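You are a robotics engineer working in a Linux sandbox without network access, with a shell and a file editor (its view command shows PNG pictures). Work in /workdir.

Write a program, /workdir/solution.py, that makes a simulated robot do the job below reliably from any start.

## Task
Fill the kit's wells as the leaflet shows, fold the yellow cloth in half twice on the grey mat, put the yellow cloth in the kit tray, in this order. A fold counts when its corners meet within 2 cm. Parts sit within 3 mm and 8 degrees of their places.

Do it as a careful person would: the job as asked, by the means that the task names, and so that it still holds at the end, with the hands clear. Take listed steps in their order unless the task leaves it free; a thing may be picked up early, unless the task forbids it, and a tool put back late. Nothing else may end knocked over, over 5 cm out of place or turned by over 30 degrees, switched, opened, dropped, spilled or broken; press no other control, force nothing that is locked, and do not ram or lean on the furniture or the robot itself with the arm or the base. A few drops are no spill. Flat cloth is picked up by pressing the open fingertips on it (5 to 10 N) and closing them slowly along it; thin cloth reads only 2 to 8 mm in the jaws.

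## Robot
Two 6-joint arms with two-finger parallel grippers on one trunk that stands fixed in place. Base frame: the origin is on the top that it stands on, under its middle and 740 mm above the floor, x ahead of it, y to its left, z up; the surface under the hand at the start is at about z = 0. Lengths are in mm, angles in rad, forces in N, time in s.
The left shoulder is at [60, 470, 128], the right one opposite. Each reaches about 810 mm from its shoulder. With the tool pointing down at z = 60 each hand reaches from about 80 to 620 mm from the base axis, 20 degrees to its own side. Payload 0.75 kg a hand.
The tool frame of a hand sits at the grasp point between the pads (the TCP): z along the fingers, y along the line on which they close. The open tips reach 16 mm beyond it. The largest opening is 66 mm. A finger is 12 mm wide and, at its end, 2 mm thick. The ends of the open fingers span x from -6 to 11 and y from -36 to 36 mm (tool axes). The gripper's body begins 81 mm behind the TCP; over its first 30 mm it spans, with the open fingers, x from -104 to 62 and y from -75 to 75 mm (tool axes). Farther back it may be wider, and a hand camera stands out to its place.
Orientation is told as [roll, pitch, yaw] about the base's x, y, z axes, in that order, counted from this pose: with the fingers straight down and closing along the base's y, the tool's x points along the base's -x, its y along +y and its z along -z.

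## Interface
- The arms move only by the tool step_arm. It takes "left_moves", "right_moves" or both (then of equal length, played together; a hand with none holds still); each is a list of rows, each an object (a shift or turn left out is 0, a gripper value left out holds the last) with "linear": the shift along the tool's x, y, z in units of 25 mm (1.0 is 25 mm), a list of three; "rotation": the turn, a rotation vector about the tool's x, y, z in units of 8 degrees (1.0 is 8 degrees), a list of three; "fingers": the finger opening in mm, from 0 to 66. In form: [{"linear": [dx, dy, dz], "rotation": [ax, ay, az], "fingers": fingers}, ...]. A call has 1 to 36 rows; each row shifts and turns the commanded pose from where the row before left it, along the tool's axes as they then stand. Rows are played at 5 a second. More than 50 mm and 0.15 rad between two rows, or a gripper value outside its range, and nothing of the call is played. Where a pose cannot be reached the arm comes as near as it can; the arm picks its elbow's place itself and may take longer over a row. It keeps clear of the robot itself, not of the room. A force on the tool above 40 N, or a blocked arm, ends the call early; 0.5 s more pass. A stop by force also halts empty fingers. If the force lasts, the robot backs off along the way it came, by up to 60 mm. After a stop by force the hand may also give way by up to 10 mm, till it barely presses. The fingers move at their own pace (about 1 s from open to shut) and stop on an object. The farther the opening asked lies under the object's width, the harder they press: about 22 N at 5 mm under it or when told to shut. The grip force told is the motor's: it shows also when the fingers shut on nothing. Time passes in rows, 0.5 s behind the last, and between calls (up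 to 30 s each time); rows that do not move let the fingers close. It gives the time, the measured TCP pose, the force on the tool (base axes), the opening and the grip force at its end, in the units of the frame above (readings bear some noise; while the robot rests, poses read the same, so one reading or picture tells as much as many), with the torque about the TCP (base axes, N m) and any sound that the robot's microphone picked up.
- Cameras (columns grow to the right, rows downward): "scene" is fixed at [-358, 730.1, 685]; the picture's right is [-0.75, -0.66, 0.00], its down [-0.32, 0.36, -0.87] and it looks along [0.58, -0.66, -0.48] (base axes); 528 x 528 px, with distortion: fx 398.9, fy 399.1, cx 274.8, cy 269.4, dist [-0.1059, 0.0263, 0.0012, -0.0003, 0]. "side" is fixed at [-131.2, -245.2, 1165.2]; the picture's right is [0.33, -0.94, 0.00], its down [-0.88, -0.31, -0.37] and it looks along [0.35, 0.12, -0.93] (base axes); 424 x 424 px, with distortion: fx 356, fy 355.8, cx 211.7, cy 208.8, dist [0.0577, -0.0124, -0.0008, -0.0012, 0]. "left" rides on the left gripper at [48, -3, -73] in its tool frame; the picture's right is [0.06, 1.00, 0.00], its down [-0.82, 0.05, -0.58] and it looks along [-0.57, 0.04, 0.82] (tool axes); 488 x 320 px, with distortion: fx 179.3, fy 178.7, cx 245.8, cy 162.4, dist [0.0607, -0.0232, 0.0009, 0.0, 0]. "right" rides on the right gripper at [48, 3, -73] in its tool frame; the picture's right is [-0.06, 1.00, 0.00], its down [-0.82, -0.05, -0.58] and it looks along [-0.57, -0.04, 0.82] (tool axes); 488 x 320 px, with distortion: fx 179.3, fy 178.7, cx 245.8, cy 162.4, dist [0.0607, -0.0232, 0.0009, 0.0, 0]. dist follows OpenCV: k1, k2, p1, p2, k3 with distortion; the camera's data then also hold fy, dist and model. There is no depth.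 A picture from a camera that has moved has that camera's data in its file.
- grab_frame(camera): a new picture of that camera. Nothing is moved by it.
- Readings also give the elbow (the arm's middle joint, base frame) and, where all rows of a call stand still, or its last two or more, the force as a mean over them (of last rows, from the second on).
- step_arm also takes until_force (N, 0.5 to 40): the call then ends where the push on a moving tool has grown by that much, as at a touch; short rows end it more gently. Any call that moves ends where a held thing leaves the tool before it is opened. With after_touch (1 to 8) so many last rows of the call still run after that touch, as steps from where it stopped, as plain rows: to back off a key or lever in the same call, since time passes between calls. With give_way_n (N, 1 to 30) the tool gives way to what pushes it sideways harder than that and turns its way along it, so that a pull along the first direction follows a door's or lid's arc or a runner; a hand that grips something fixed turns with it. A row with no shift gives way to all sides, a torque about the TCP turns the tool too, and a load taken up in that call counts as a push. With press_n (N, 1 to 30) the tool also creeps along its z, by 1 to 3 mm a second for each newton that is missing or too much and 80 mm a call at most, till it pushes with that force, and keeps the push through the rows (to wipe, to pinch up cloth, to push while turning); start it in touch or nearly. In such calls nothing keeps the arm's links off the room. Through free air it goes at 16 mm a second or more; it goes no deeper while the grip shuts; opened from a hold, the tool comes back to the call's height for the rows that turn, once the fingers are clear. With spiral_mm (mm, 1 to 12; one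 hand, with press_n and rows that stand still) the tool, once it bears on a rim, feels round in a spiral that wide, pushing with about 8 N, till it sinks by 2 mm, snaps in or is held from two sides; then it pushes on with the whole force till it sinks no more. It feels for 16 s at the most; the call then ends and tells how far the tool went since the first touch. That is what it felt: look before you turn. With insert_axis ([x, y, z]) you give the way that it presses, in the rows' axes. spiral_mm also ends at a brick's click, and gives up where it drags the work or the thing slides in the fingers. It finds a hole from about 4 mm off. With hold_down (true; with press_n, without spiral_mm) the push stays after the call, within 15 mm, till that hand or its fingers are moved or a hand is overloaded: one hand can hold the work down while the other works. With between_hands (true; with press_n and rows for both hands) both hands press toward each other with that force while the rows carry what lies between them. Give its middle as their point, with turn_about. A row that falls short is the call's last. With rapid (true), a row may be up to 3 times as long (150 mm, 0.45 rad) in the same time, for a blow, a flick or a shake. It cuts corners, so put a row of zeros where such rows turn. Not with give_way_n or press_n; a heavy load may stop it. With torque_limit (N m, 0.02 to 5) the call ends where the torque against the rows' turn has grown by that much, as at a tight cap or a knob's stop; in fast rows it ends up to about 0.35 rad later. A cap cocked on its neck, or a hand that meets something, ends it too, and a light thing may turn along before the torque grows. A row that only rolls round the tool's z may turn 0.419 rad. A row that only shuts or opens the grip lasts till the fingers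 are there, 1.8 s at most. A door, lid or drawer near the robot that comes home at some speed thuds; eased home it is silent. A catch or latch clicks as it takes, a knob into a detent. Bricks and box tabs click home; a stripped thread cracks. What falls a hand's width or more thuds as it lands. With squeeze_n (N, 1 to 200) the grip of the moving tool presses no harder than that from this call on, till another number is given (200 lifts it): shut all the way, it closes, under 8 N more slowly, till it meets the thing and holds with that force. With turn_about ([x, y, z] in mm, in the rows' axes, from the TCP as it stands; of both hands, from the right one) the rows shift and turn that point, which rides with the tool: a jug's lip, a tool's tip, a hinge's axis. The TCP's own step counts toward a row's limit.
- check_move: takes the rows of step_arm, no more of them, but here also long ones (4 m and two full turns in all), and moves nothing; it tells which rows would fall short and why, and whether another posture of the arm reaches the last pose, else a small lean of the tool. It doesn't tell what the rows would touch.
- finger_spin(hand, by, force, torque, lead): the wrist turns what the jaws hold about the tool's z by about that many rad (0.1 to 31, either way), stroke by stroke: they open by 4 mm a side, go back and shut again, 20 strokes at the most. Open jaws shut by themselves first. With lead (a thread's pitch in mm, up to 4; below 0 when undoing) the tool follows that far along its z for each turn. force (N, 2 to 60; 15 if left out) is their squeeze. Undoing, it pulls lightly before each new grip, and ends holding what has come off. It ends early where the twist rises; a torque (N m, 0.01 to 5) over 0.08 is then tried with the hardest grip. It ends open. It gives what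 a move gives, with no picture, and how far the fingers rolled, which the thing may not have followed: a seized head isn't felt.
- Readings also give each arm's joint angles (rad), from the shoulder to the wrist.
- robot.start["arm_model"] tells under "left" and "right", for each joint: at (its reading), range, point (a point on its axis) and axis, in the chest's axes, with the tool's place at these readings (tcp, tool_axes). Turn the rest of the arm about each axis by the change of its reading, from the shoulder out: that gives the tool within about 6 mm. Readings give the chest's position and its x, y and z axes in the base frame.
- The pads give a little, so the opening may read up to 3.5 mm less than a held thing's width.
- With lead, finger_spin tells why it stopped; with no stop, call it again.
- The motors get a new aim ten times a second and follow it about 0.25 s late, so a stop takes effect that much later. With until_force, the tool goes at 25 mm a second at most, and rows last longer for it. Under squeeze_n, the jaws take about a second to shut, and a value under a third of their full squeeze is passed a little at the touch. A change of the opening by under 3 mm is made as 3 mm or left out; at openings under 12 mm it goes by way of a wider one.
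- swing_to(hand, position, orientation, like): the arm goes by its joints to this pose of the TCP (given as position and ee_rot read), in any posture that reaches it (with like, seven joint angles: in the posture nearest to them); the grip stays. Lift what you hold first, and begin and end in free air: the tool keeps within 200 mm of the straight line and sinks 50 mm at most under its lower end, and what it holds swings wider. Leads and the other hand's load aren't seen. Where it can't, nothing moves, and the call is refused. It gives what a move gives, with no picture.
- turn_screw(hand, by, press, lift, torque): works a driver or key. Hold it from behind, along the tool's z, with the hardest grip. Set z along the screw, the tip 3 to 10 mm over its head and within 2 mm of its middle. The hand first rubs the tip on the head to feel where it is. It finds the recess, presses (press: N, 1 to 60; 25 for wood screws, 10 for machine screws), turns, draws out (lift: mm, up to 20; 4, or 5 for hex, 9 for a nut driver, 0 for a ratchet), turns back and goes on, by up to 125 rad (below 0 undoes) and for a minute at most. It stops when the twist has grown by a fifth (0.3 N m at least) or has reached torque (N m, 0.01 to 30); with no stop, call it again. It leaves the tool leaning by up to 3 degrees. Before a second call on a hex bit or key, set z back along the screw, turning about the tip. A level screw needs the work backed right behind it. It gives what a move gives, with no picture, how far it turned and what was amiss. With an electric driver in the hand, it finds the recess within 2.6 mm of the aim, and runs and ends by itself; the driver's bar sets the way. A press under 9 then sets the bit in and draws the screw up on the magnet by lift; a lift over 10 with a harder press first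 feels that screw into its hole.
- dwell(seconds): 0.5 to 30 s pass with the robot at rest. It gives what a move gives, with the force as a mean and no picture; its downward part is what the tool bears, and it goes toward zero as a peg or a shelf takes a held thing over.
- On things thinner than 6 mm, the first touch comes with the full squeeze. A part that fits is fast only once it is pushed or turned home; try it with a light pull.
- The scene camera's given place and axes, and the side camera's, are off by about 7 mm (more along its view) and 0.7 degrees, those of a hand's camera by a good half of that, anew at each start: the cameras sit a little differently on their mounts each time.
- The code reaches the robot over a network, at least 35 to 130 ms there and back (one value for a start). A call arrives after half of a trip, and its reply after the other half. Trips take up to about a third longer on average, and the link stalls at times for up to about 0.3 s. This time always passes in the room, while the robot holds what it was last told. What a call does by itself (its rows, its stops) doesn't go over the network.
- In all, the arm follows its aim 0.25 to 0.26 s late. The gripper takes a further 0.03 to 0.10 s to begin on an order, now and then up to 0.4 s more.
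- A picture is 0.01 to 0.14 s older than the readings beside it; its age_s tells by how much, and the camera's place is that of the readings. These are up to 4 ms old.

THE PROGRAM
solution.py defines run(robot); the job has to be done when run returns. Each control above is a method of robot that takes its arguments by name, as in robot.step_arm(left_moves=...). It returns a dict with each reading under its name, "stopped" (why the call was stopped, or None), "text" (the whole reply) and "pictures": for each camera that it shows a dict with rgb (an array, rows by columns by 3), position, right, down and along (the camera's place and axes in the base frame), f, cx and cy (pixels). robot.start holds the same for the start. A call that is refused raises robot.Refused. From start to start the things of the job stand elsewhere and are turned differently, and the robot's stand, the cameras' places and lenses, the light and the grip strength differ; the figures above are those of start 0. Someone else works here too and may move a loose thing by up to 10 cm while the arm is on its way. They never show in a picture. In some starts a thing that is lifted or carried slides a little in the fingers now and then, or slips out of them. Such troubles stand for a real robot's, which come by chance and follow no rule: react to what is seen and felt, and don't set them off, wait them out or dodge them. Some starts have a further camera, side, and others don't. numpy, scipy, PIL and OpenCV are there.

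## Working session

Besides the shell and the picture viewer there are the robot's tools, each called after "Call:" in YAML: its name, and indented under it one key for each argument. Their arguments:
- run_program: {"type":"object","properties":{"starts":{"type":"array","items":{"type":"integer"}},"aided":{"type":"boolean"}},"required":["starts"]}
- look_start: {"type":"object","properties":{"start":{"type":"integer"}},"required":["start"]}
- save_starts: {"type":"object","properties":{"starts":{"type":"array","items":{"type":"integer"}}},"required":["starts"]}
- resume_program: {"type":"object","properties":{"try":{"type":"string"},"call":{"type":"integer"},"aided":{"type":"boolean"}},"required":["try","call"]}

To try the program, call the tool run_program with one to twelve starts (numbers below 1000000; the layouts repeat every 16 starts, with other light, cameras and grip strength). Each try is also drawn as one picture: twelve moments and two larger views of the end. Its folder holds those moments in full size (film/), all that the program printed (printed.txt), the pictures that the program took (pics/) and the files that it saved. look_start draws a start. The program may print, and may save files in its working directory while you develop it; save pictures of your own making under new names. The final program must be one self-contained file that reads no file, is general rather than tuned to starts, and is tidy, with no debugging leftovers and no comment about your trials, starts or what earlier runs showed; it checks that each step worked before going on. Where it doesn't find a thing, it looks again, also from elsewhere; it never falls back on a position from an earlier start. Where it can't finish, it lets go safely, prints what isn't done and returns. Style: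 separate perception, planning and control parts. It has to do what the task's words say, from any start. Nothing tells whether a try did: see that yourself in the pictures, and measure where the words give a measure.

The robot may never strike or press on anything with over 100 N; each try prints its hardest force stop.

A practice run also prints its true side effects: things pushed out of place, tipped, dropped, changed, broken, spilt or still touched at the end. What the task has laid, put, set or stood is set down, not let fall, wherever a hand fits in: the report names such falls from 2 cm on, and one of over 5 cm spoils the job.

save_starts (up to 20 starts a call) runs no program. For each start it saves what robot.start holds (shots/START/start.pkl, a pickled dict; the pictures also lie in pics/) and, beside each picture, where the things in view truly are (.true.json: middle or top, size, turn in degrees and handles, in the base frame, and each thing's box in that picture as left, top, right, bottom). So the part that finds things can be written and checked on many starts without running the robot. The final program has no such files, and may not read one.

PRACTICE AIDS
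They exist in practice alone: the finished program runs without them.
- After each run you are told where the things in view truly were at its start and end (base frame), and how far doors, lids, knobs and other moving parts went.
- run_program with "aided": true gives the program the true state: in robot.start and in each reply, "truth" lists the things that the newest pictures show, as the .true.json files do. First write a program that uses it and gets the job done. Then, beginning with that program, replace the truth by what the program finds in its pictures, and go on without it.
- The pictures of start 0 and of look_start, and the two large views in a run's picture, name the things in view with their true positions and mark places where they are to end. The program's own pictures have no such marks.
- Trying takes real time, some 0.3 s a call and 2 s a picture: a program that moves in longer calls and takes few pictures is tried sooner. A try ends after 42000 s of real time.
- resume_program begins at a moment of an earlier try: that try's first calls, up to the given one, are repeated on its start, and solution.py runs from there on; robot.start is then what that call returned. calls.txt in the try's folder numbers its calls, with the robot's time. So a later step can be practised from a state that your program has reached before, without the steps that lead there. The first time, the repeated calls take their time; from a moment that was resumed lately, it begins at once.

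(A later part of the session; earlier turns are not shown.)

```bash
cd /workdir && cp old/042/55_cloth_plans.py src/55_cloth_plans.py && cat src/55_cloth_plans.py
```

```text
# ======================================================================================
# Planning: sweeps with the cloth
# ======================================================================================

# How a hand may lean: about the line on which its fingers close, and toward the inner finger.
LEVEL_LEANS = grid([0, -7, 7, -14, 14, -21, 21, -28, 28], [0]) * DEG
FREE_LEANS = np.r_[grid([0, -7, 7, -14, 14, -21, 21, -28, 28, -38, 38, -50, 50], [0]), grid([0, -14, 14, -28, 28, -42, 42], [-18, 18]),
                   grid([0, -20, 20, -38, 38], [-38, 38])] * DEG
HOVER = 90.0
RELEASE_GAP, DRAW_OFF, PACKET_DRAW = 13.0, 24.0, 14.0
IMPOSSIBLE = -500


@dataclass
class Stop:
    """A place that the fingertips pass and the way from them in which the inner finger lies.

    The hand may turn from that way by play.  If it is to be level, both fingertips are equally high, unless a tilt lowers the outer one.
    """
    point: np.ndarray
    inner: np.ndarray
    play: float = 0.0
    level: bool = False
    tilt: float = 0.0


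@dataclass
class Sweep:
    """The tool poses of one hand from its pinch to its release; side is that of the inner finger along the tool's y."""
    poses: list
    surfaces: list
    side: int
    gap: float
    merit: float


def rate(room, ease=1.0):
    """What it costs to have this little room round an arm, and this little ease in its joints."""
    return room - 16 + 30 * np.minimum(ease - 0.3, 0) - 1e3 * ((room < 2) | (ease < 0.04))


class Choices:
    """All ways in which a hand can stand at each of its stops, and how good they are by room and reach."""

    def __init__(self, arm, scene, stops, gap, side):
        self.side, self.gap, self.stages = side, gap, []
        for stop in stops:
            body = tips = hand_points(gap if stop is stops[0] else 8)
            if stop is stops[-1] and self.stages:
                body = np.r_[body, hand_points(RELEASE_GAP + 5)[::2] - side * DRAW_OFF * Y]
            leans = FREE_LEANS if self.stages and not stop.level else LEVEL_LEANS
            stances = np.array([(*lean, turn) for lean in leans for turn in {0, -stop.play, stop.play}])
            yaw = bearing(side * stop.inner) - np.pi / 2
            poses = [tool_pose(stop.point, yaw + turn, pitch, side * (stop.tilt - toward)) * Pose(-TIP) for pitch, toward, turn in stances]
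            lowest = 0.1 if self.stages else stop.point[2] + 0.1
            poses = [pose.shifted(max(lowest - pose(tips)[:, 2].min(), 0) * Z) for pose in poses]
            joints = np.array([arm.joints(pose) for pose in poses])
            ease = np.array([arm.margin(q) for q in joints])
            kept = np.flatnonzero(ease >= min(0.04, ease.max()))
            poses, surfaces = [poses[index] for index in kept], np.float32([arm.surfaces(q, body) for q in joints[kept]])
            merit = rate(self.room(scene, surfaces), ease[kept]) - 5 * norm(stances[kept] * [1, 1.5, 3])
            if not self.stages:
                above = [arm.joints(pose.shifted(HOVER * Z)) for pose in poses]
                merit += rate(self.room(scene, np.array([arm.surfaces(q, body) for q in above])), np.array([arm.margin(q) for q in above])) / 2
                merit -= 20 * stances[kept, 0] ** 2
            good = np.argsort(-merit)[:40]
            self.stages.append(([poses[index] for index in good], joints[kept][good], surfaces[good], merit[good], stances[kept, 0][good]))

    @staticmethod
    def room(scene, surfaces):
        return room_for(scene, np.maximum(surfaces[:, 0], [-np.inf, -np.inf, 0]))

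    def best(self, stiffness, others=None):
        """The best sweep, if twisting the cloth costs stiffness and the other arm has these surfaces at the stops."""
        totals, trails, last = np.zeros(1), [[]], None
        for index, (_, joints, surfaces, merit, pitches) in enumerate(self.stages):
            if others is not None:
                merit = merit + rate(room_beside(others[index], surfaces))
            table = totals[:, None] + merit
            if last is not None:
                steps = abs(last[0][:, None] - joints)[..., 3:].max(-1)
                table = table - 6 * steps - 1e3 * (steps > 2.6) - stiffness * abs(last[1][:, None] - pitches)
            totals, trails, last = table.max(0), [trails[before] + [choice] for choice, before in enumerate(table.argmax(0))], (joints, pitches)
        chosen = list(zip(self.stages, trails[totals.argmax()]))
        return Sweep([stage[0][choice] for stage, choice in chosen], [stage[2][choice] for stage, choice in chosen],
                     self.side, self.gap, totals.max())


def merit_of(sweeps):
    return sum(sweep.merit for sweep in sweeps.values())


def best_sweeps(arms, scene, stops, gap, stiffness):
    """The best way to take one hand, or both together, through their stops, leaning as room and reach need."""
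    choices = {name: [Choices(arms[name], scene, own, gap, side) for side in (1, -1)] for name, own in stops.items()}

    def best(name, others=None):
        return max((choice.best(stiffness, others) for choice in choices[name]), key=lambda sweep: sweep.merit)

    alone = {name: best(name) for name in stops}
    if len(stops) == 1 or merit_of(alone) < IMPOSSIBLE:
        return alone
    plans = []
    for first, second in itertools.permutations(stops):
        plan = {first: best(first, [[stop.point + np.outer(np.arange(0, 240, 20), Z)] * 2 for stop in stops[second]])}
        for name, other in ((second, first), (first, second), (second, first)):
            plan[name] = best(name, plan[other].surfaces)
        plans.append(plan)
    return max(plans, key=merit_of)


def is_clear_between(arms, scene, sweeps):
    """Whether there is room and reach on the legs from stop to stop too."""
    paths = joint_paths(arms, {name: sweep.poses for name, sweep in sweeps.items()}, 200)
    surfaces = {name: np.array([arms[name].surfaces(q, hand_points(8)) for q in path]) for name, path in paths.items()}
    if len(sweeps) == 2 and min(room_beside(*pair) for pair in zip(*surfaces.values())) <= 0:
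        return False
    return all(Choices.room(scene, surfaces[name]).min() > 0 and min(map(arms[name].margin, path)) > -0.1 for name, path in paths.items())


def plan_sweeps(arms, scene, stops, gap, stiffness=0.0):
    """The sweeps through the stops; None if there is no room or reach for them."""
    for part in ({name: own[:1] for name, own in stops.items()}, stops):
        sweeps = best_sweeps(arms, scene, part, gap, stiffness)
        if merit_of(sweeps) < IMPOSSIBLE:
            return None
    if not is_clear_between(arms, scene, sweeps):
        LOG("not clear between")
        return None
    return sweeps


# ======================================================================================
# Planning: what to do with the cloth
# ======================================================================================

SPREAD_GAP, FOLD_GAP, ARCH_GAP, STOW_GAP = 42, 44, 62, 38
ARCH_DRAW, ARCH_HEIGHTS = 45, {"right": 22, "left": 13}
# How far from the packet's free end the inner finger stands to clasp its fold, and the tilt that takes the outer one under it.
CLASP_REACH, CLASP_TILT = 130, 10 * DEG
# Where the folded edge is laid, the best place first, and the way there: x in that place's frame, z, and a swerve in degrees.
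STRIP_PLACES = [placed(x, y, -37 * DEG) * Pose(50 * X) for x, y in ((210, 112), (212, 124), (198, 112), (200, 126), (225, 124))]
STRIP_WAY = [(-178, 155, 0), (-158, 129, 0), (-113, 117, 0), (-22, 26, 0), (0, 7, 0)]
PACKET_PLACES = [placed(x, y, yaw * DEG) for x, y, yaw in ((182, 58, -128), (190, 55, -135), (172, 72, -135), (195, 70, -128), (172, 58, -150))]
PACKET_WAY = [(-190, 155, -20), (-170, 129, -20), (-133, 116, 0), (-48, 25, 0), (-30, 11, 0), (0, 9, 0)]
BEHIND_FOLD = -57 * X
OPENING_PLACE = np.array([230.0, 140.0, 0.0])


@dataclass
class Move:
    """Something to do with the cloth: the hands' sweeps, where its middle will lie then, and how hard the fingertips press at first."""
    kind: str
    sweeps: dict
    middle: np.ndarray
    force: float

    @property
    def is_drag(self):
        """Whether the cloth is only drawn over the table, from one stop to another."""
        return all(len(sweep.poses) == 2 for sweep in self.sweeps.values())

    @property
    def summit(self):
        """The number of the highest stop, at which the cloth is left a moment to come to rest."""
        return int(np.argmax([pose(TIP)[2] for pose in next(iter(self.sweeps.values())).poses]))


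def turning(start, end, share):
    return heading(bearing(start) + share * wrap(bearing(end) - bearing(start)))


def line_across(start, end):
    """A frame midway between two points with its y toward the second, and half their distance."""
    return placed(*(start + end)[:2] / 2, bearing(np.cross(end - start, Z))), norm(end - start) / 2


def middle_line(outline, way):
    """The same for the line that halves the cloth across this way."""
    tips = outline.quad(way)
    return line_across(*(tips[[0, 3]] + tips[[1, 2]]) / 2)


def gate_of(scene):
    """A frame in the gap between the mast and the nearest part in its well, with its x on the way into the tray's bay."""
    part = min(PARTS, key=lambda part: norm(scene.tray(part.well.p)))
    well = at_height(scene.tray(part.well.p), 0)
    return line_across(ROBOT_FOOTPRINTS[0][2] * unit(well), well - part.radius * unit(well))[0]


def edge_options(outline, creased):
    """Pairs of corners to lift the cloth by, anticlockwise, those first that are likeliest to be the ends of one of its edges.

    Each comes with whether that is sure, which it isn't near the creased places.
    """
    corners, options = outline.corners(), []
    merits = {corner: corner.merit * all(norm((corner.tip - place)[:2]) > 70 for place in creased) for corner in corners}
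    for first, second in itertools.permutations(corners, 2):
        edge, way = outline.edge(first, second), unit(second.tip - first.tip)
        if len(edge) <= len(outline.points) / 2 and 225 < norm(second.tip - first.tip) < 345:
            passed = max([c.merit for c in corners if 0 < (c.place - first.place) % len(outline.points) < len(edge) + 30], default=0)
            bow = abs(np.cross(edge - first.tip, way)[:, 2]).max()
            straight, whole = np.exp(-(bow / 30) ** 2), np.exp(-((norm(np.diff(edge, axis=0)).sum() - CLOTH_SIDE) / 30) ** 2)
            sure = min(merits[first], merits[second]) > 0.45 + 0.2 * way[1] and bow < 24 and whole > 0.5
            options.append((merits[first] + merits[second] + straight + whole - 0.5 * passed + sure * (3 - way[1] / 2), first, second, sure))
    return [option[1:] for option in sorted(options, key=lambda option: -option[0])]


def spread_stops(pinches, place):
    """Stops that lift the cloth till it hangs from both hands, and lay it out along a frame's x, with the held edge tucked in at its origin."""
    way = np.sign(place.R[0, 0])
    ends = np.array([pinches[name].point for name in ("right", "left")])
    across, half, stops = unit(ends[1] - ends[0]), norm(ends[1] - ends[0]) / 2, {}
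    inner = np.sign(pinches["left"].inner @ np.cross(across, Z)) * way * place.R[:, 0]
    path = [(-268, 300), (-258, 240), (-215, 218), (-113, 105), (-40, 25), (0, 6)]
    for name, side in (("right", -1), ("left", 1)):
        pinch = pinches[name]
        halfway = (ends.mean(0) + place(path[0][0] * X)) / 2 + side * (half - 3) * turning(across, way * place.R[:, 1], 0.5)
        stops[name] = [pinch, Stop(pinch.point - side * 3 * across + 70 * Z, pinch.inner, 20 * DEG),
                       Stop(halfway + 220 * Z, turning(pinch.inner, inner, 0.5), 20 * DEG)]
        stops[name] += [Stop(place([x, way * side * half, z]), inner) for x, z in path]
    return stops


def folding_stops(line, spots, place, way):
    """Stops that pinch the cloth at spots along a frame's y, lift it till its halves hang together, and lay it down by a way to a place.

    Its free end brushes the table in passing and so trails flat, and the rest comes down drawn tight.
    With a swerve the left hand starts farther back, turned by that angle about the right one, and so brushes longer.
    """
    stops = {}
    for name, y in spots.items():
        slack = y - np.sign(y)
        stops[name] = [Stop(line(y * Y), -line.R[:, 0]), Stop(line([0, slack, 153]), -line.R[:, 0])]
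        for x, z, swerve in way:
            frame = place * placed(x, spots["right"], swerve * DEG)
            stops[name].append(Stop(frame([0, slack - spots["right"], z]), -frame.R[:, 0], level=z < 30))
    return stops


def skimming(layers):
    """How far above the table the fingertips begin to feel for the top one of so many layers."""
    return (1.5 + 2 * layers) * Z if layers else 0 * Z


def in_a_row(made, kind):
    return len(list(itertools.takewhile(lambda move: move.startswith(kind), made[::-1])))


class ClothPlanner:
    """Gives the moves for which there is room and reach, the best first."""

    def __init__(self, arms, scene):
        self.arms, self.scene = arms, scene
        far_edge = grid([132], np.linspace(-170, 170, 12), [5])
        squares = [placed(x, 165, 0) for x in range(255, 210, -5)]
        self.square = next((square for square in squares if room_for(scene, square(far_edge)) > 10), squares[-1])

    def next_moves(self, outline, form, spoilt, made, left_at):
        """Moves that bring the job on from a form of the cloth, or undo it if it is spoilt.

        made lists the kinds of move so far, and left_at is where the fingers last let go.
        """
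        if spoilt:
            is_strip = outline.shape()[0][-1] > 0.75 * CLOTH_SIDE
            yield from self.openings(outline) if is_strip else self.peels(outline)
            yield from self.shifts(outline, OPENING_PLACE)
        elif form != SHEET:
            yield from self.second_folds(outline) if form == STRIP else self.stows(outline)
            yield from self.shifts(outline, (STRIP_PLACES if form == STRIP else PACKET_PLACES)[0](BEHIND_FOLD))
        elif outline.has_form(SHEET, np.clip(1.5 * (len(made) - 12), 0, 12)):
            yield from self.first_folds(outline)
        if spoilt or form == SHEET:
            yield from self.opening_moves(outline, made, left_at)

    def opening_moves(self, outline, made, left_at):
        pulled, slid, share = in_a_row(made, "pull"), in_a_row(made, "slide"), outline.area / CLOTH_SIDE ** 2
        if (in_a_row(made, "spread") and share > 0.75) or (0 < slid < 3 and share < 0.95):
            way = 1 if made[-1].endswith("near") else -1
            for sign in (1, -1):
                yield from itertools.islice(self.unrollings(outline, sign * way), 1)
        pulls = self.pulls(outline, left_at[-1] if pulled else np.inf)
        if len(made) < 2 or (share > 0.9 and pulled < 4):
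            yield from itertools.islice(pulls, 1)
        doubled = share < 0.7 and any(kind.startswith("spread") for kind in made)
        for first, second, sure in edge_options(outline, [] if pulled or slid else left_at)[:5]:
            if (sure and share > 0.4) or pulled >= (3 if doubled else 5):
                LOG("EDGE", sure, [(c.tip[:2], WHICH(c)) for c in (first, second)])
                yield from itertools.islice(self.spreads(outline, [first.tip, second.tip], 2 * doubled if sure else 3), 1)
        yield from pulls

    def moves(self, kind, stops, middle, gap, force, stiffness=20):
        """The move through these stops, or none if it can't be made."""
        sweeps = plan_sweeps(self.arms, self.scene, stops, gap, stiffness)
        return [Move(kind, sweeps, middle, force)] if sweeps else []

    def drags(self, kind, point, shift, middle):
        """Moves that draw a point of the cloth along under the shut fingertips of either hand."""
        for name, yaw in itertools.product(self.arms, np.array([0, 90, 45, -45]) * DEG):
            yield from self.moves(kind, {name: [Stop(place, heading(yaw), level=True) for place in (point, point + shift)]}, middle, 0, 6)

    def lies_free(self, points, margin):
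        """Whether these points are on the mat and clear of all things."""
        return room_for(self.scene, points + margin * Z) > margin and (abs(self.scene.mat.inverse()(points)[:, :2]) <= MAT_HALF[:2] + 1).all()

    def pull_options(self, outline, last):
        """Corners and shifts to draw them outward by, those first that take up most slack and leave the cloth nearest to its place."""
        corners, options = outline.outer_corners(), []
        for index, corner in enumerate(corners):
            others = np.roll([other.tip for other in corners], -index, 0)[1:]
            spans, full = norm(corner.tip - others), (CLOTH_SIDE - 4) * np.sqrt([1, 2, 1])
            ways = unit(np.linspace(unit(corner.tip - others[0]), unit(corner.tip - others[2]), 9))
            for shift in (ways[:, None] * np.arange(30, 340, 15)[:, None]).reshape(-1, 3):
                goal = corner.tip + shift
                drawn = norm(goal - others)
                tips = np.r_[[goal], goal + np.minimum(drawn, full)[:, None] * unit(others - goal)]
                taken_up = np.minimum(drawn - spans, np.maximum(np.minimum(4 * (full - spans - 6), 1.2 * (full - spans) + 30), 0))
                merit = taken_up @ [1, 0.5, 1] * (0.6 + 0.4 * corner.merit) * (0.4 if norm(corner.tip - last) < 60 else 1)
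                (x, y, _), middle = self.square.inverse()([goal, tips.mean(0)])
                merit -= norm(middle * [1, 0.6, 0]) ** 2 / 60 + (abs(x) - 0.75 * abs(y)) ** 2 / 80 + 0.05 * norm(shift)
                if x < 146 and y < 222:
                    options.append((merit, corner, shift, tips))
        for _, corner, shift, tips in sorted(options, key=lambda option: -option[0]):
            trail = np.r_[np.linspace(tips, np.roll(tips, 1, 0), 12).reshape(-1, 3), np.linspace(corner.tip, tips[0], 12)]
            if room_for(self.scene, trail + 6 * Z) > 6 and self.lies_free(tips[:1], 6):
                yield corner, shift

    def pulls(self, outline, last):
        """Moves that draw a corner outward over the table."""
        for corner, shift in itertools.islice(self.pull_options(outline, last), 0, 90, 3):
            point = outline.foothold(corner.tip, corner.inward, 12)
            if point is not None:
                LOG("PULL", corner.tip, shift, WHICH(corner), round(norm(point - corner.tip)))
                yield from itertools.islice(self.drags("pull", point, shift, self.square(-20 * X)), 1)

    def shifts(self, outline, goal):
        """Moves that draw the folded cloth to a goal by its leading edge."""
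        shift = goal - outline.centre
        lead = outline.points[(unit(outline.points - outline.centre) @ shift).argmax()]
        return self.drags("shift", lead - 25 * unit(shift), shift, goal) if norm(shift) > 25 else []

    def spreads(self, outline, tips, layers):
        """Moves that lift the cloth by a pair of corners and lay it out, away from the robot or toward it.

        Where there may be several layers, they skim the top one, a little farther in.
        """
        inner = np.cross(Z, unit(tips[1] - tips[0]))
        points = [outline.foothold(tip, inner, SPREAD_GAP + 14 * bool(layers)) for tip in tips]
        if any(point is None for point in points) or norm(points[0] - points[1]) < 190:
            return
        options = [("spread away", ("right", "left"), placed(103, 0, 0))]
        options += [("spread near", ("left", "right"), placed(x, y, np.pi)) for x, y in ((-155, 40), (-145, 30), (-130, 30), (-120, 10))]
        for kind, names, place in options:
            pinches = {name: Stop(point + skimming(layers), inner, 15 * DEG * bool(layers)) for name, point in zip(names, points)}
            place = self.square * place
            if unit(pinches["left"].point - pinches["right"].point)[1] > -0.2:
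                yield from self.moves(kind, spread_stops(pinches, place), place(-130 * X), SPREAD_GAP, 0 if layers else 5, stiffness=0)

    def unrollings(self, outline, way):
        """Moves that draw the spread cloth away (way 1) or near (-1), so that a tuck in the trailing edge rolls out."""
        edge, _ = line_across(*outline.quad(way * X)[1:3])
        for shift in grid([65, 50], [0, 20, -20, 40, -40, 60, -60], [0]) @ edge.R.T:
            if self.lies_free(outline.points[::10] + shift, 4):
                stops = [Stop(edge(-25 * X) + step, edge.R[:, 1]) for step in (0, shift)]
                yield from self.moves("slide away" if way > 0 else "slide near", {"left": stops}, outline.centre + shift, 60, 6)

    def openings(self, outline):
        """Moves that spread a strip out again by the corners of its top layer."""
        along = outline.long_way(Y)
        left, right = outline.quad(np.cross(Z, along))[1:3]
        for inset in (26, 40, 12):
            yield from itertools.islice(self.spreads(outline, [left - inset * along, right + inset * along], 2), 1)

    def peels(self, outline):
        """Moves that skim the packet's top layer at its free end and draw it away from the fold, which so rolls open."""
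        gate, tray = gate_of(self.scene), self.scene.tray
        end = line_across(*outline.quad(gate.R[:, 0])[[0, 3]])[0]
        in_tray = (abs(tray.inverse()(end(42 * X))) < TRAY_RIM).all()
        start = end([42, 0, TRAY_FLOOR * in_tray]) + skimming(4)
        if in_tray:
            via = [Stop(gate([x, 0, 62]), gate.R[:, 0], 15 * DEG) for x in (40, -25)]
            options = [(via, gate * Pose(x * X)) for x in (-240, -210, -180)]
        else:
            ways = heading(np.array([80, 72, 88, 64, 96, 110]) * DEG)
            options = [([], placed(*(start + 310 * way)[:2], bearing(-way))) for way in ways if norm(start - OPENING_PLACE) < 140]
            options = [option for option in options if room_for(self.scene, option[1](grid(np.arange(-50, 300, 10), [-80, 80], [8]))) > 8]
        for via, place in options:
            stops = [Stop(start, end.R[:, 0], 15 * DEG), Stop(start + end.R @ [-15, 0, 38], end.R[:, 0], 15 * DEG)] + via
            stops += [Stop(place([x, 0, z]), place.R[:, 0], 15 * DEG) for x, z in ((-25, 45), (0, 10))]
            yield from self.moves("peel", {"right" if in_tray else "left": stops}, place(110 * X), SPREAD_GAP, 0)

    def first_folds(self, outline):
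        """Moves that pinch the flat cloth at both ends of its middle line, and lay it down as a strip."""
        line, half = middle_line(outline, X)
        for place in STRIP_PLACES:
            stops = folding_stops(line, {"right": 20 - half, "left": half - 20}, place, STRIP_WAY)
            yield from self.moves("first fold", stops, place(BEHIND_FOLD), FOLD_GAP, 8)

    def second_folds(self, outline):
        """Moves that pinch both layers of the strip at the ends of its middle line, and lay it down as a packet that faces the gate."""
        line, half = middle_line(outline, outline.long_way(gate_of(self.scene).R[:, 0]))
        for place in PACKET_PLACES:
            stops = folding_stops(line * Pose(ARCH_DRAW * Y), {"right": half - 14, "left": 18 - half}, place, PACKET_WAY)
            for name, (first, *_) in stops.items():
                stops[name][:1] = [Stop(first.point + shift, first.inner, level=True) for shift in (-ARCH_DRAW * line.R[:, 1], ARCH_HEIGHTS[name] * Z)]
            yield from self.moves("second fold", stops, place(BEHIND_FOLD), FOLD_GAP, 8)

    def stows(self, outline):
        """Moves that take the packet by its fold and draw it over the rim into the tray's bay, so low that it never hangs."""
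        gate, tray = gate_of(self.scene), self.scene.tray
        way = [Stop(gate([x, 0, z]), -gate.R[:, 0]) for x, z in ((-25, 53), (40, 58))]
        way += [Stop(tray(point), tray.R @ heading(turn * DEG), level=point[2] < 40) for point, turn in
                (((-42, 55, 58), 75), ((-38, -10, 48), 90), ((-34, -42, 30), 90), ((-32, -62, TRAY_FLOOR + 10), 90))]
        tips = outline.quad(gate.R[:, 0])
        back, edge = (tips[0] + tips[3]) / 2, line_across(*tips[1:3])[0]
        for deeper, force in ((0, 4), (2, 7), (10, 8)):
            point = edge([edge.inverse()(back)[0] + CLASP_REACH + STOW_GAP / 2 - deeper, 0, 0.5])
            point += self.scene.floor_at(point) * Z
            ahead = [stop for stop in way[:-3] if (stop.point - point) @ gate.R[:, 0] > 10] + way[-3:]
            stops = [Stop(point, -edge.R[:, 0], tilt=CLASP_TILT), Stop(point + edge.R @ [5, 0, 30], -edge.R[:, 0])] + ahead
            yield from self.moves("stow", {"right": stops}, at_height(tray(-32 * X), 0), STOW_GAP, force)


def cloth_lookouts(arm, spot, spread):
    """Tool poses from which a hand's camera sees the table round a spot, strip by strip, from as nearly above as it can."""
    toward = np.sign(arm.shoulder[1])
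    poses = []
    for x, y in np.array([(-0.45, 0.95), (0.45, 0.3), (-0.45, -0.3), (0.45, -0.95)]) * [spread, toward * spread]:
        target = at_height(spot, 0) + [x, y, 0]
        options = (gaze(arm, target + [0, toward * 70, height] + back * unit((arm.shoulder - target) * [1, 1, 0]), target, -toward * 90 * DEG)
                   for back in (0, 40, -40, 80, -80, 120, 170, 230, 300) for height in (330, 290))
        poses += itertools.islice((pose for pose in options if arm.margin(arm.joints(pose)) > 0.06), 1)
    return poses


def gaze(arm, eye, spot, yaw):
    """A tool pose with the camera at eye that has a spot in the part of its picture that the fingers leave free."""
    level = tool_pose([0, 0, 0], yaw).R
    sight, wanted = level @ unit([-0.25, 0, 1]), unit(spot - eye)
    R = rotation(unit(np.cross(sight, wanted)) * np.arccos(sight @ wanted)) @ level
    return Pose(eye - R @ arm.mount.p, R)
```

```bash
cd /workdir && cat src/60_control.py src/65_grips.py
```

```text
# ======================================================================================
# Control: moving the hands
# ======================================================================================

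ROW_SHIFT, ROW_TURN, MOST_ROWS = 25.0, 8 * DEG, 36
OTHER = {"left": "right", "right": "left"}
OUT_OF_REACH = "out of reach"
PARKS = {"left": tool_pose([300, 400, 230], -60 * DEG), "right": tool_pose([260, -330, 230], 45 * DEG)}


class Hand:
    """One arm as it is driven: where it is, and what it has been told.

    The joints stop short of their aim by their friction and hang below it by the arm's weight, so
    the pose that is commanded leads the wanted one by both.
    """

    PLAY = np.array([4.5, 8, 8, 0.5, 1, 5]) * 1e-3
    GIVE = np.array([0, 2.2, 3.2, 13, 13, 0]) * 1e-6

    def __init__(self, name, start):
        self.name = name
        self.arm = Arm(start["arm_model"][name], np.array(start["chest position"]))
        self.take(start)
        self.arm.mount = self.read.inverse() * View(start["pictures"][name]).read_pose
        self.command = self.read
        self.lead, self.bias = np.zeros(6), np.zeros(6)
        self.aim, self.push = self.joints, 0.0

    def take(self, reply):
        roll, pitch, yaw = reply[self.name + "_ee_rot"]
        self.read = tool_pose(reply[self.name + "_position"], yaw, pitch, roll)
        self.joints = self.arm.read_joints(self.read)
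        self.gap, self.squeezes = reply[self.name + "_finger_gap"], reply[self.name + "_gripper_force"] > 1.5
        self.holds = self.squeezes and self.gap > 0.7
        self.force = np.array(reply[self.name + "_wrist_force"])

    @property
    def pose(self):
        """Where the tool truly is."""
        return self.arm.true_pose(self.joints)

    @property
    def goal(self):
        """Where the tool was last meant to be."""
        return self.arm.true_pose(self.aim)

    @property
    def surfaces(self):
        return self.arm.surfaces(self.joints, hand_points(self.gap))

    def sag(self, q):
        return np.array([0, 0.002 + 0.018 * self.arm.levers(q)[0], 0.010, 0, 0, 0])

    def give(self, q):
        """How far the joints give way to the force with which the fingertips are to push on the table."""
        if not self.push:
            return 0
        heights = np.array([self.arm.read_pose(q + step)(TIP)[2] for step in 1e-3 * np.eye(6)]) - self.arm.read_pose(q)(TIP)[2]
        return self.GIVE * self.push * heights * 1e3

    def row_to(self, q):
        """The row that brings the joints from their last aim to q, or as far toward it as a row can."""
        self.lead = np.clip(self.lead + 5 * (q - self.aim), -self.PLAY, self.PLAY)
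        self.aim = q
        step = self.command.inverse() * self.arm.read_pose(self.arm.within_reach(q + self.lead + self.bias - self.sag(q) - self.give(q)))
        shift, turn = step.p, rotation_vector(step.R)
        share = 1 / max(norm(shift) / 49.5, norm(turn) / 0.148, 1)
        self.command = self.command * Pose(share * shift, rotation(share * turn))
        return {"linear": (share * shift / ROW_SHIFT).tolist(), "rotation": (share * turn / ROW_TURN).tolist()}

    def restart(self, command):
        """Goes on from where the joints are, the robot's commanded pose being this one."""
        self.command, self.aim = command, self.joints
        self.lead, self.bias = np.zeros(6), np.zeros(6)

    def go_on(self):
        """Goes on after the robot has made the pose in which it rests its commanded one."""
        self.command, self.aim, self.bias = self.read, self.joints, self.sag(self.joints)

    def accept(self):
        """Takes the place where the joints have come to rest as their aim, without moving them."""
        self.bias = self.arm.read_joints(self.command) - self.joints - self.lead + self.sag(self.joints)
        self.aim = self.joints


class Driver:
    """Plays paths of true tool poses on the robot and takes pictures."""

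    def __init__(self, robot):
        self.robot = robot
        self.hands = {name: Hand(name, robot.start) for name in ("left", "right")}
        self.arms = {name: hand.arm for name, hand in self.hands.items()}

    def take(self, reply):
        for hand in self.hands.values():
            hand.take(reply)
        return reply

    def look(self, camera):
        view = View(self.robot.grab_frame(camera=camera)["pictures"][camera])
        if camera in self.hands:
            hand = self.hands[camera]
            view.hand, view.gap = camera, hand.gap
            view.joints = hand.arm.read_joints(view.read_pose * hand.arm.mount.inverse())
            view.pose = hand.arm.true_pose(view.joints) * hand.arm.true_mount()
            view.hide_fingers(hand.arm.true_mount())
            view.hide_small(self.hands[OTHER[camera]].surfaces[0], 16)
        return view

    def synchronise(self, name):
        """Makes the commanded pose known again, by a swing to where the hand is."""
        hand = self.hands[name]
        hand.restart(hand.arm.read_pose(hand.arm.within_reach(hand.joints - hand.sag(hand.joints))))
        angles = Rotation.from_matrix(hand.command.R @ POINTING_DOWN).as_euler("xyz")
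        with contextlib.suppress(self.robot.Refused):
            self.take(self.robot.swing_to(hand=name, position=hand.command.p.tolist(), orientation=angles.tolist()))

    def play(self, paths, gaps=None, **options):
        """Plays lists of joint angles, one for each row, and gives why that was stopped, if it was.

        gaps gives a hand's opening, or a list of openings for the rows.
        """
        count = max(len(path) for path in paths.values())
        for first in range(0, count, MOST_ROWS):
            moves, commanded = {}, {}
            for name, path in paths.items():
                hand, rows = self.hands[name], []
                commanded[name] = [hand.command]
                for index in range(first, min(first + MOST_ROWS, count)):
                    rows.append(hand.row_to(path[min(index, len(path) - 1)]))
                    commanded[name].append(hand.command)
                    if gaps and name in gaps:
                        openings = np.atleast_1d(gaps[name])
                        rows[-1]["fingers"] = float(np.clip(openings[min(index, len(openings) - 1)], 0, FULL_GAP))
                moves[name + "_moves"] = rows
            reply = self.take(self.robot.step_arm(**moves, **options))
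            stopped = reply["stopped"]
            if stopped:
                for name in paths:
                    hand = self.hands[name]
                    if "on the row's line" in stopped:
                        hand.restart(nearest_on_path(commanded[name], hand.read.p))
                    else:
                        hand.go_on()
                return stopped
            short = [name for name in paths if any(key.startswith(name + " hand out of reach") for key in reply)]
            for name in short:
                LOG("SHORT", [v for k, v in reply.items() if "out of reach" in k])
                self.synchronise(name)
            if short:
                return OUT_OF_REACH
        return None

    def move(self, routes, speed=200.0, gaps=None, rest=0, **options):
        """Moves hands together along straight lines through poses, and waits rest rows."""
        routes = {name: [self.hands[name].goal] + (route if isinstance(route, list) else [route]) for name, route in routes.items()}
        paths = joint_paths(self.arms, routes, speed)
        return self.play({name: path + path[-1:] * rest for name, path in paths.items()}, gaps, **options)

    def swing(self, scene, name, pose, gap):
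        """Takes a hand that stands free to a pose, keeping clear of all things and of the other arm."""
        hand = self.hands[name]
        for _ in range(3):
            rows = free_swing(hand.arm, scene, hand.aim, hand.arm.joints(pose), hand_points(max(gap, hand.gap)), self.hands[OTHER[name]].surfaces)
            if self.play({name: rows}, {name: gap}) in (None, OUT_OF_REACH):
                return
            self.move({name: hand.goal.shifted(25 * Z)}, speed=60)
        raise Hindered("a hand met something")

    def settle(self, goals, point=TIP, tolerance=0.6, tries=3, upright=0.3):
        """Corrects hands that stand free near their goals till a point of the tool is within tolerance; its height counts by upright."""
        for _ in range(tries):
            off = {}
            for name, goal in goals.items():
                self.hands[name].accept()
                miss = self.hands[name].pose(point) - goal(point)
                if norm(miss * [1, 1, upright]) > tolerance:
                    off[name] = goal if upright else goal.shifted(np.clip(miss[2], -3, 3) * Z)
            if not off:
                return
            self.move(off, speed=20)

    def grip(self, gaps, **options):
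        """Opens or shuts fingers where the hands stand."""
        self.take(self.robot.step_arm(**{name + "_moves": [{"fingers": float(gap)}] for name, gap in gaps.items()}, **options))

    def shut_slowly(self, names):
        """Shuts hands in small steps where they stand."""
        first = max(self.hands[name].gap for name in names)
        rows = [{"fingers": float(gap)} for gap in np.r_[np.linspace(first, 13, 2 + int(first / 7))[1:], 0, 0]]
        if self.take(self.robot.step_arm(**{name + "_moves": rows for name in names}))["stopped"]:
            for name in names:
                self.hands[name].go_on()
            self.slide_fingers(dict.fromkeys(names, 0), 0)
        self.await_shut(names)

    def await_shut(self, names):
        """Waits till fingers that were told to shut have come to press."""
        for _ in range(3):
            if not all(self.hands[name].squeezes for name in names):
                LOG("awaits", [self.hands[name].gap for name in names])
                self.take(self.robot.dwell(seconds=0.5))

    def slide_fingers(self, sides, gap, **options):
        """Opens or shuts hands slowly, moving each so that its finger on one side (1 or -1, along y) stays put, or rises to keep the other up."""
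        hands = {name: self.hands[name] for name in sides}
        starts = {name: (hand.goal, hand.gap) for name, hand in hands.items()}

        def pose_at(name, opening):
            start, first = starts[name]
            shift = sides[name] * (first - opening) / 2 * start.R[:, 1]
            return start.shifted(shift + max(-2 * shift[2], 0) * (opening > first) * Z)

        for _ in range(4):
            ends = {name: np.maximum([hand.gap, gap], 13) for name, hand in hands.items()}
            count = 2 + int(max(np.ptp(pair) for pair in ends.values()) / 5.5)
            openings = {name: np.r_[np.linspace(*ends[name], count)[int(hand.gap > 13):], gap, gap] for name, hand in hands.items()}
            paths = {name: [hand.arm.joints(pose_at(name, opening)) for opening in openings[name]] for name, hand in hands.items()}
            if not self.play(paths, openings, **options):
                return

    def press(self, names, force, thickness=3):
        """Pushes fingertips down with a force that have just been set on the table, or on cloth of up to some thickness."""
        for name in names:
            hand = self.hands[name]
            hand.aim, hand.push = hand.arm.joints(hand.goal.shifted(np.clip(hand.pose(TIP)[2] - 1, 0, thickness) * Z)), force
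        self.play({name: [self.hands[name].aim] * 2 for name in names})

    def relax(self):
        for hand in self.hands.values():
            hand.push = 0.0

    def retire(self):
        """Sets down what the hands hold, opens them and takes them clear of all things."""
        self.relax()
        for name, hand in self.hands.items():
            self.synchronise(name)
            if hand.holds:
                self.move({name: hand.goal.shifted(-hand.goal(TIP)[2] * Z)}, speed=22, until_force=6)
                self.grip({name: min(hand.gap + 15, FULL_GAP)})
            self.move({name: hand.goal.shifted(max(150 - hand.goal.p[2], 0) * Z)}, speed=80)


class Worker:
    """Moves one hand about among the things on the table."""

    def __init__(self, driver, scene, name):
        self.driver, self.scene, self.name = driver, scene, name
        self.hand = driver.hands[name]
        self.load = np.zeros((0, 3))

    def move(self, route, gap=None, **options):
        return self.driver.move({self.name: route}, gaps=None if gap is None else {self.name: gap}, **options)

    def travel(self, goal, gap=None, without=()):
        """Brings the hand over all things to the goal, or as near above it as there is room."""
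        body = np.r_[hand_points(gap or self.hand.gap), hand_points(self.hand.gap), self.load]
        route = route_over(self.hand.arm, self.scene, self.hand.goal, goal, body, 14, without)
        if route[0].p[2] > self.hand.goal.p[2] + 3:
            self.move(route[0], speed=120)
        return self.move(route[1:], gap)

    def look_round(self, spots, gap=None, without=()):
        """Views of these spots of the table, each from two sides and from above all parts."""
        views = []
        for spot in spots:
            for pose in lookouts(self.hand.arm, spot):
                self.travel(pose, gap, without)
                views.append(self.driver.look(self.name))
        return views


class Grips:
    """The hands as they drag, pinch, carry and release the cloth."""

    def __init__(self, driver, scene):
        self.driver, self.scene, self.hands = driver, scene, driver.hands

    def park(self, name):
        """Takes a hand out of the other's way; that one gives way first if it has to."""
        try:
            if norm(self.hands[name].goal.p - PARKS[name].p) > 30:
                self.driver.swing(self.scene, name, PARKS[name], FULL_GAP)
        except Hindered:
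            for each in (OTHER[name], name):
                self.driver.swing(self.scene, each, PARKS[each], FULL_GAP)

    def approach(self, sweeps):
        """Brings the hands above their first stops."""
        if "right" not in sweeps:
            self.park("right")
        elif norm((self.hands["left"].goal.p - sweeps["right"].poses[0].p)[:2]) < 300:
            self.park("left")
        for name in sorted(sweeps, reverse=True):
            self.driver.swing(self.scene, name, sweeps[name].poses[0].shifted(HOVER * Z), sweeps[name].gap)

    def hover(self, sweeps, height):
        goals = {name: sweep.poses[0].shifted(height * Z) for name, sweep in sweeps.items()}
        if any(norm(self.hands[name].goal.p - goal.p) > 1 for name, goal in goals.items()) and self.driver.move(goals, speed=120):
            raise Hindered("a hand met something")

    def set_down(self, sweeps, tolerance, force):
        """Presses the fingertips on the cloth with a force; with none, they just stand at their height."""
        above = {name: sweep.poses[0].shifted(12 * Z) for name, sweep in sweeps.items()}
        self.hover(sweeps, 32)
        for name in sweeps:
            self.hands[name].accept()
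        if self.driver.move(above, speed=50):
            raise Hindered("a hand met something")
        self.driver.settle(above, tolerance=tolerance, tries=4, upright=0 if force else 1)
        self.driver.move({name: sweep.poses[0] for name, sweep in sweeps.items()}, speed=25)
        LOG("touch", *[f"{name[0]} {(sweep.poses[0].inverse()(self.hands[name].pose(TIP)) - TIP) * [1, -sweep.side, -1]}" for name, sweep in sweeps.items()])
        if force:
            self.driver.press(sweeps, force)
        else:
            self.driver.settle({name: sweep.poses[0] for name, sweep in sweeps.items()}, tolerance=1.6, upright=1.6)
            LOG("stands", *[f"{name[0]} {self.hands[name].pose(TIP) - sweep.poses[0](TIP)}" for name, sweep in sweeps.items()])

    def drag(self, move):
        """Draws the cloth along under the fingertips."""
        self.set_down(move.sweeps, 3.0, move.force)
        self.driver.move({name: sweep.poses[1] for name, sweep in move.sweeps.items()}, speed=60)
        self.driver.relax()
        self.lift(move.sweeps)

    def lay(self, move):
        """Grasps the cloth, takes it through the stops and lets go."""
        if move.kind == "second fold":
            self.pinch_in_turn(move.sweeps, move.force)
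        elif move.kind == "stow":
            self.clasp(move.sweeps, move.force)
        elif move.force:
            self.pinch(move.sweeps, move.force)
        else:
            self.skim(move.sweeps, np.inf if move.kind == "peel" else 3.55)
        SNAP(move.kind + " pinch")
        self.carry(move.sweeps, slice(1, move.summit + 1))
        SNAP(move.kind + " hang")
        self.carry(move.sweeps, slice(move.summit + 1, None))
        self.driver.settle({name: sweep.poses[-1] for name, sweep in move.sweeps.items()}, tolerance=1.5, tries=2, upright=1)
        SNAP(move.kind + " land")
        self.let_go(move.sweeps, PACKET_DRAW if move.kind == "second fold" else DRAW_OFF)
        SNAP(move.kind + " left")

    def pinch(self, sweeps, force):
        """Presses the open fingertips on the cloth and shuts them along it."""
        self.set_down(sweeps, 1.0, force)
        self.driver.shut_slowly(sweeps)
        self.check_hold(sweeps)

    def skim(self, sweeps, thickest):
        """Shuts the fingers a little lower each time till they have a good hold, which so is on the top layer alone."""
        self.set_down(sweeps, 1.0, 0)
        names = list(sweeps)
        while names:
            self.driver.shut_slowly(names)
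            LOG("skim", *[f"{name[0]} z {self.hands[name].pose(hand_points(8))[:, 2].min():.1f} gap {self.hands[name].gap}" for name in names])
            names = [name for name in names if self.hands[name].gap < 1.75 and self.hands[name].goal(TIP)[2] > -2.5]
            if names:
                self.driver.grip({name: sweeps[name].gap for name in names})
                self.driver.move({name: self.hands[name].goal.shifted(-Z) for name in names}, speed=20)
        self.check_hold(sweeps)
        if max(self.hands[name].gap for name in sweeps) > thickest:
            raise Hindered("a hand has caught more than the top layer")

    def pinch_in_turn(self, sweeps, force):
        """Pinches the closed edge and draws it on, so that the table's drag arches both layers up to the open edge, and shuts on them there."""
        right, left = sweeps["right"], sweeps["left"]
        self.hover(sweeps, 45)
        self.pinch({"right": right}, force)
        raised = right.poses[0].shifted(ARCH_HEIGHTS["right"] * Z)
        self.driver.move({"right": [raised, right.poses[1]], "left": [self.hands["left"].goal, left.poses[1].shifted(40 * Z)]}, 40, {"left": ARCH_GAP})
        SNAP("tent")
        self.driver.move({"left": left.poses[1]}, speed=50)
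        self.driver.settle({"left": left.poses[1]}, tolerance=1.5, tries=2, upright=1)
        SNAP("tent down")
        self.driver.shut_slowly(["left"])
        self.check_hold(sweeps)

    def clasp(self, sweeps, force):
        """Slides the outer finger along the table under a fold that lies before the inner one, and shuts on it."""
        self.set_down(sweeps, 1.2, 0)
        self.driver.press(sweeps, force, thickness=0)
        SNAP("clasp down")
        self.driver.slide_fingers({name: sweep.side for name, sweep in sweeps.items()}, 0)
        self.driver.await_shut(sweeps)
        self.check_hold(sweeps)

    def check_hold(self, names):
        self.driver.relax()
        LOG("pinched", *[f"{name[0]} {round(self.hands[name].force[2])}N gap {self.hands[name].gap}" for name in names])
        if min(self.hands[name].gap for name in names) < 0.7:
            raise Hindered("a hand has missed the cloth")

    def carry(self, sweeps, stops):
        """Takes the hands through some of their stops together, to the end even if the cloth slips from one."""
        routes = {name: sweep.poses[stops] for name, sweep in sweeps.items()}
        for _ in range(4):
            if not self.driver.move(routes, speed=105):
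                return
            passed = min(np.argmin([norm(pose.p - self.hands[name].pose.p) for pose in route]) for name, route in routes.items())
            routes = {name: route[passed:] for name, route in routes.items()}

    def let_go(self, sweeps, draw):
        """Opens the hands a little and draws them on by some way, so that the pinched ridge leans or falls over as a fold."""
        self.driver.grip({name: self.hands[name].gap + RELEASE_GAP for name in sweeps})
        self.driver.move({name: self.hands[name].goal.shifted(3 * Z - draw * sweep.side * unit(sweep.poses[-1].R[:, 1] * [1, 1, 0]))
                          for name, sweep in sweeps.items()}, speed=60)
        self.lift(sweeps)

    def give_up(self, sweeps):
        """Smooths out what the hands have pinched, and leaves them clear of it."""
        self.driver.relax()
        holding = [name for name in sweeps if self.hands[name].holds]
        if holding:
            self.driver.slide_fingers(dict.fromkeys(holding, 0), max(sweep.gap for sweep in sweeps.values()) + 4)
        self.lift(sweeps)

    def lift(self, names):
        self.driver.move({name: self.hands[name].goal.shifted(70 * Z) for name in names}, speed=80)
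```

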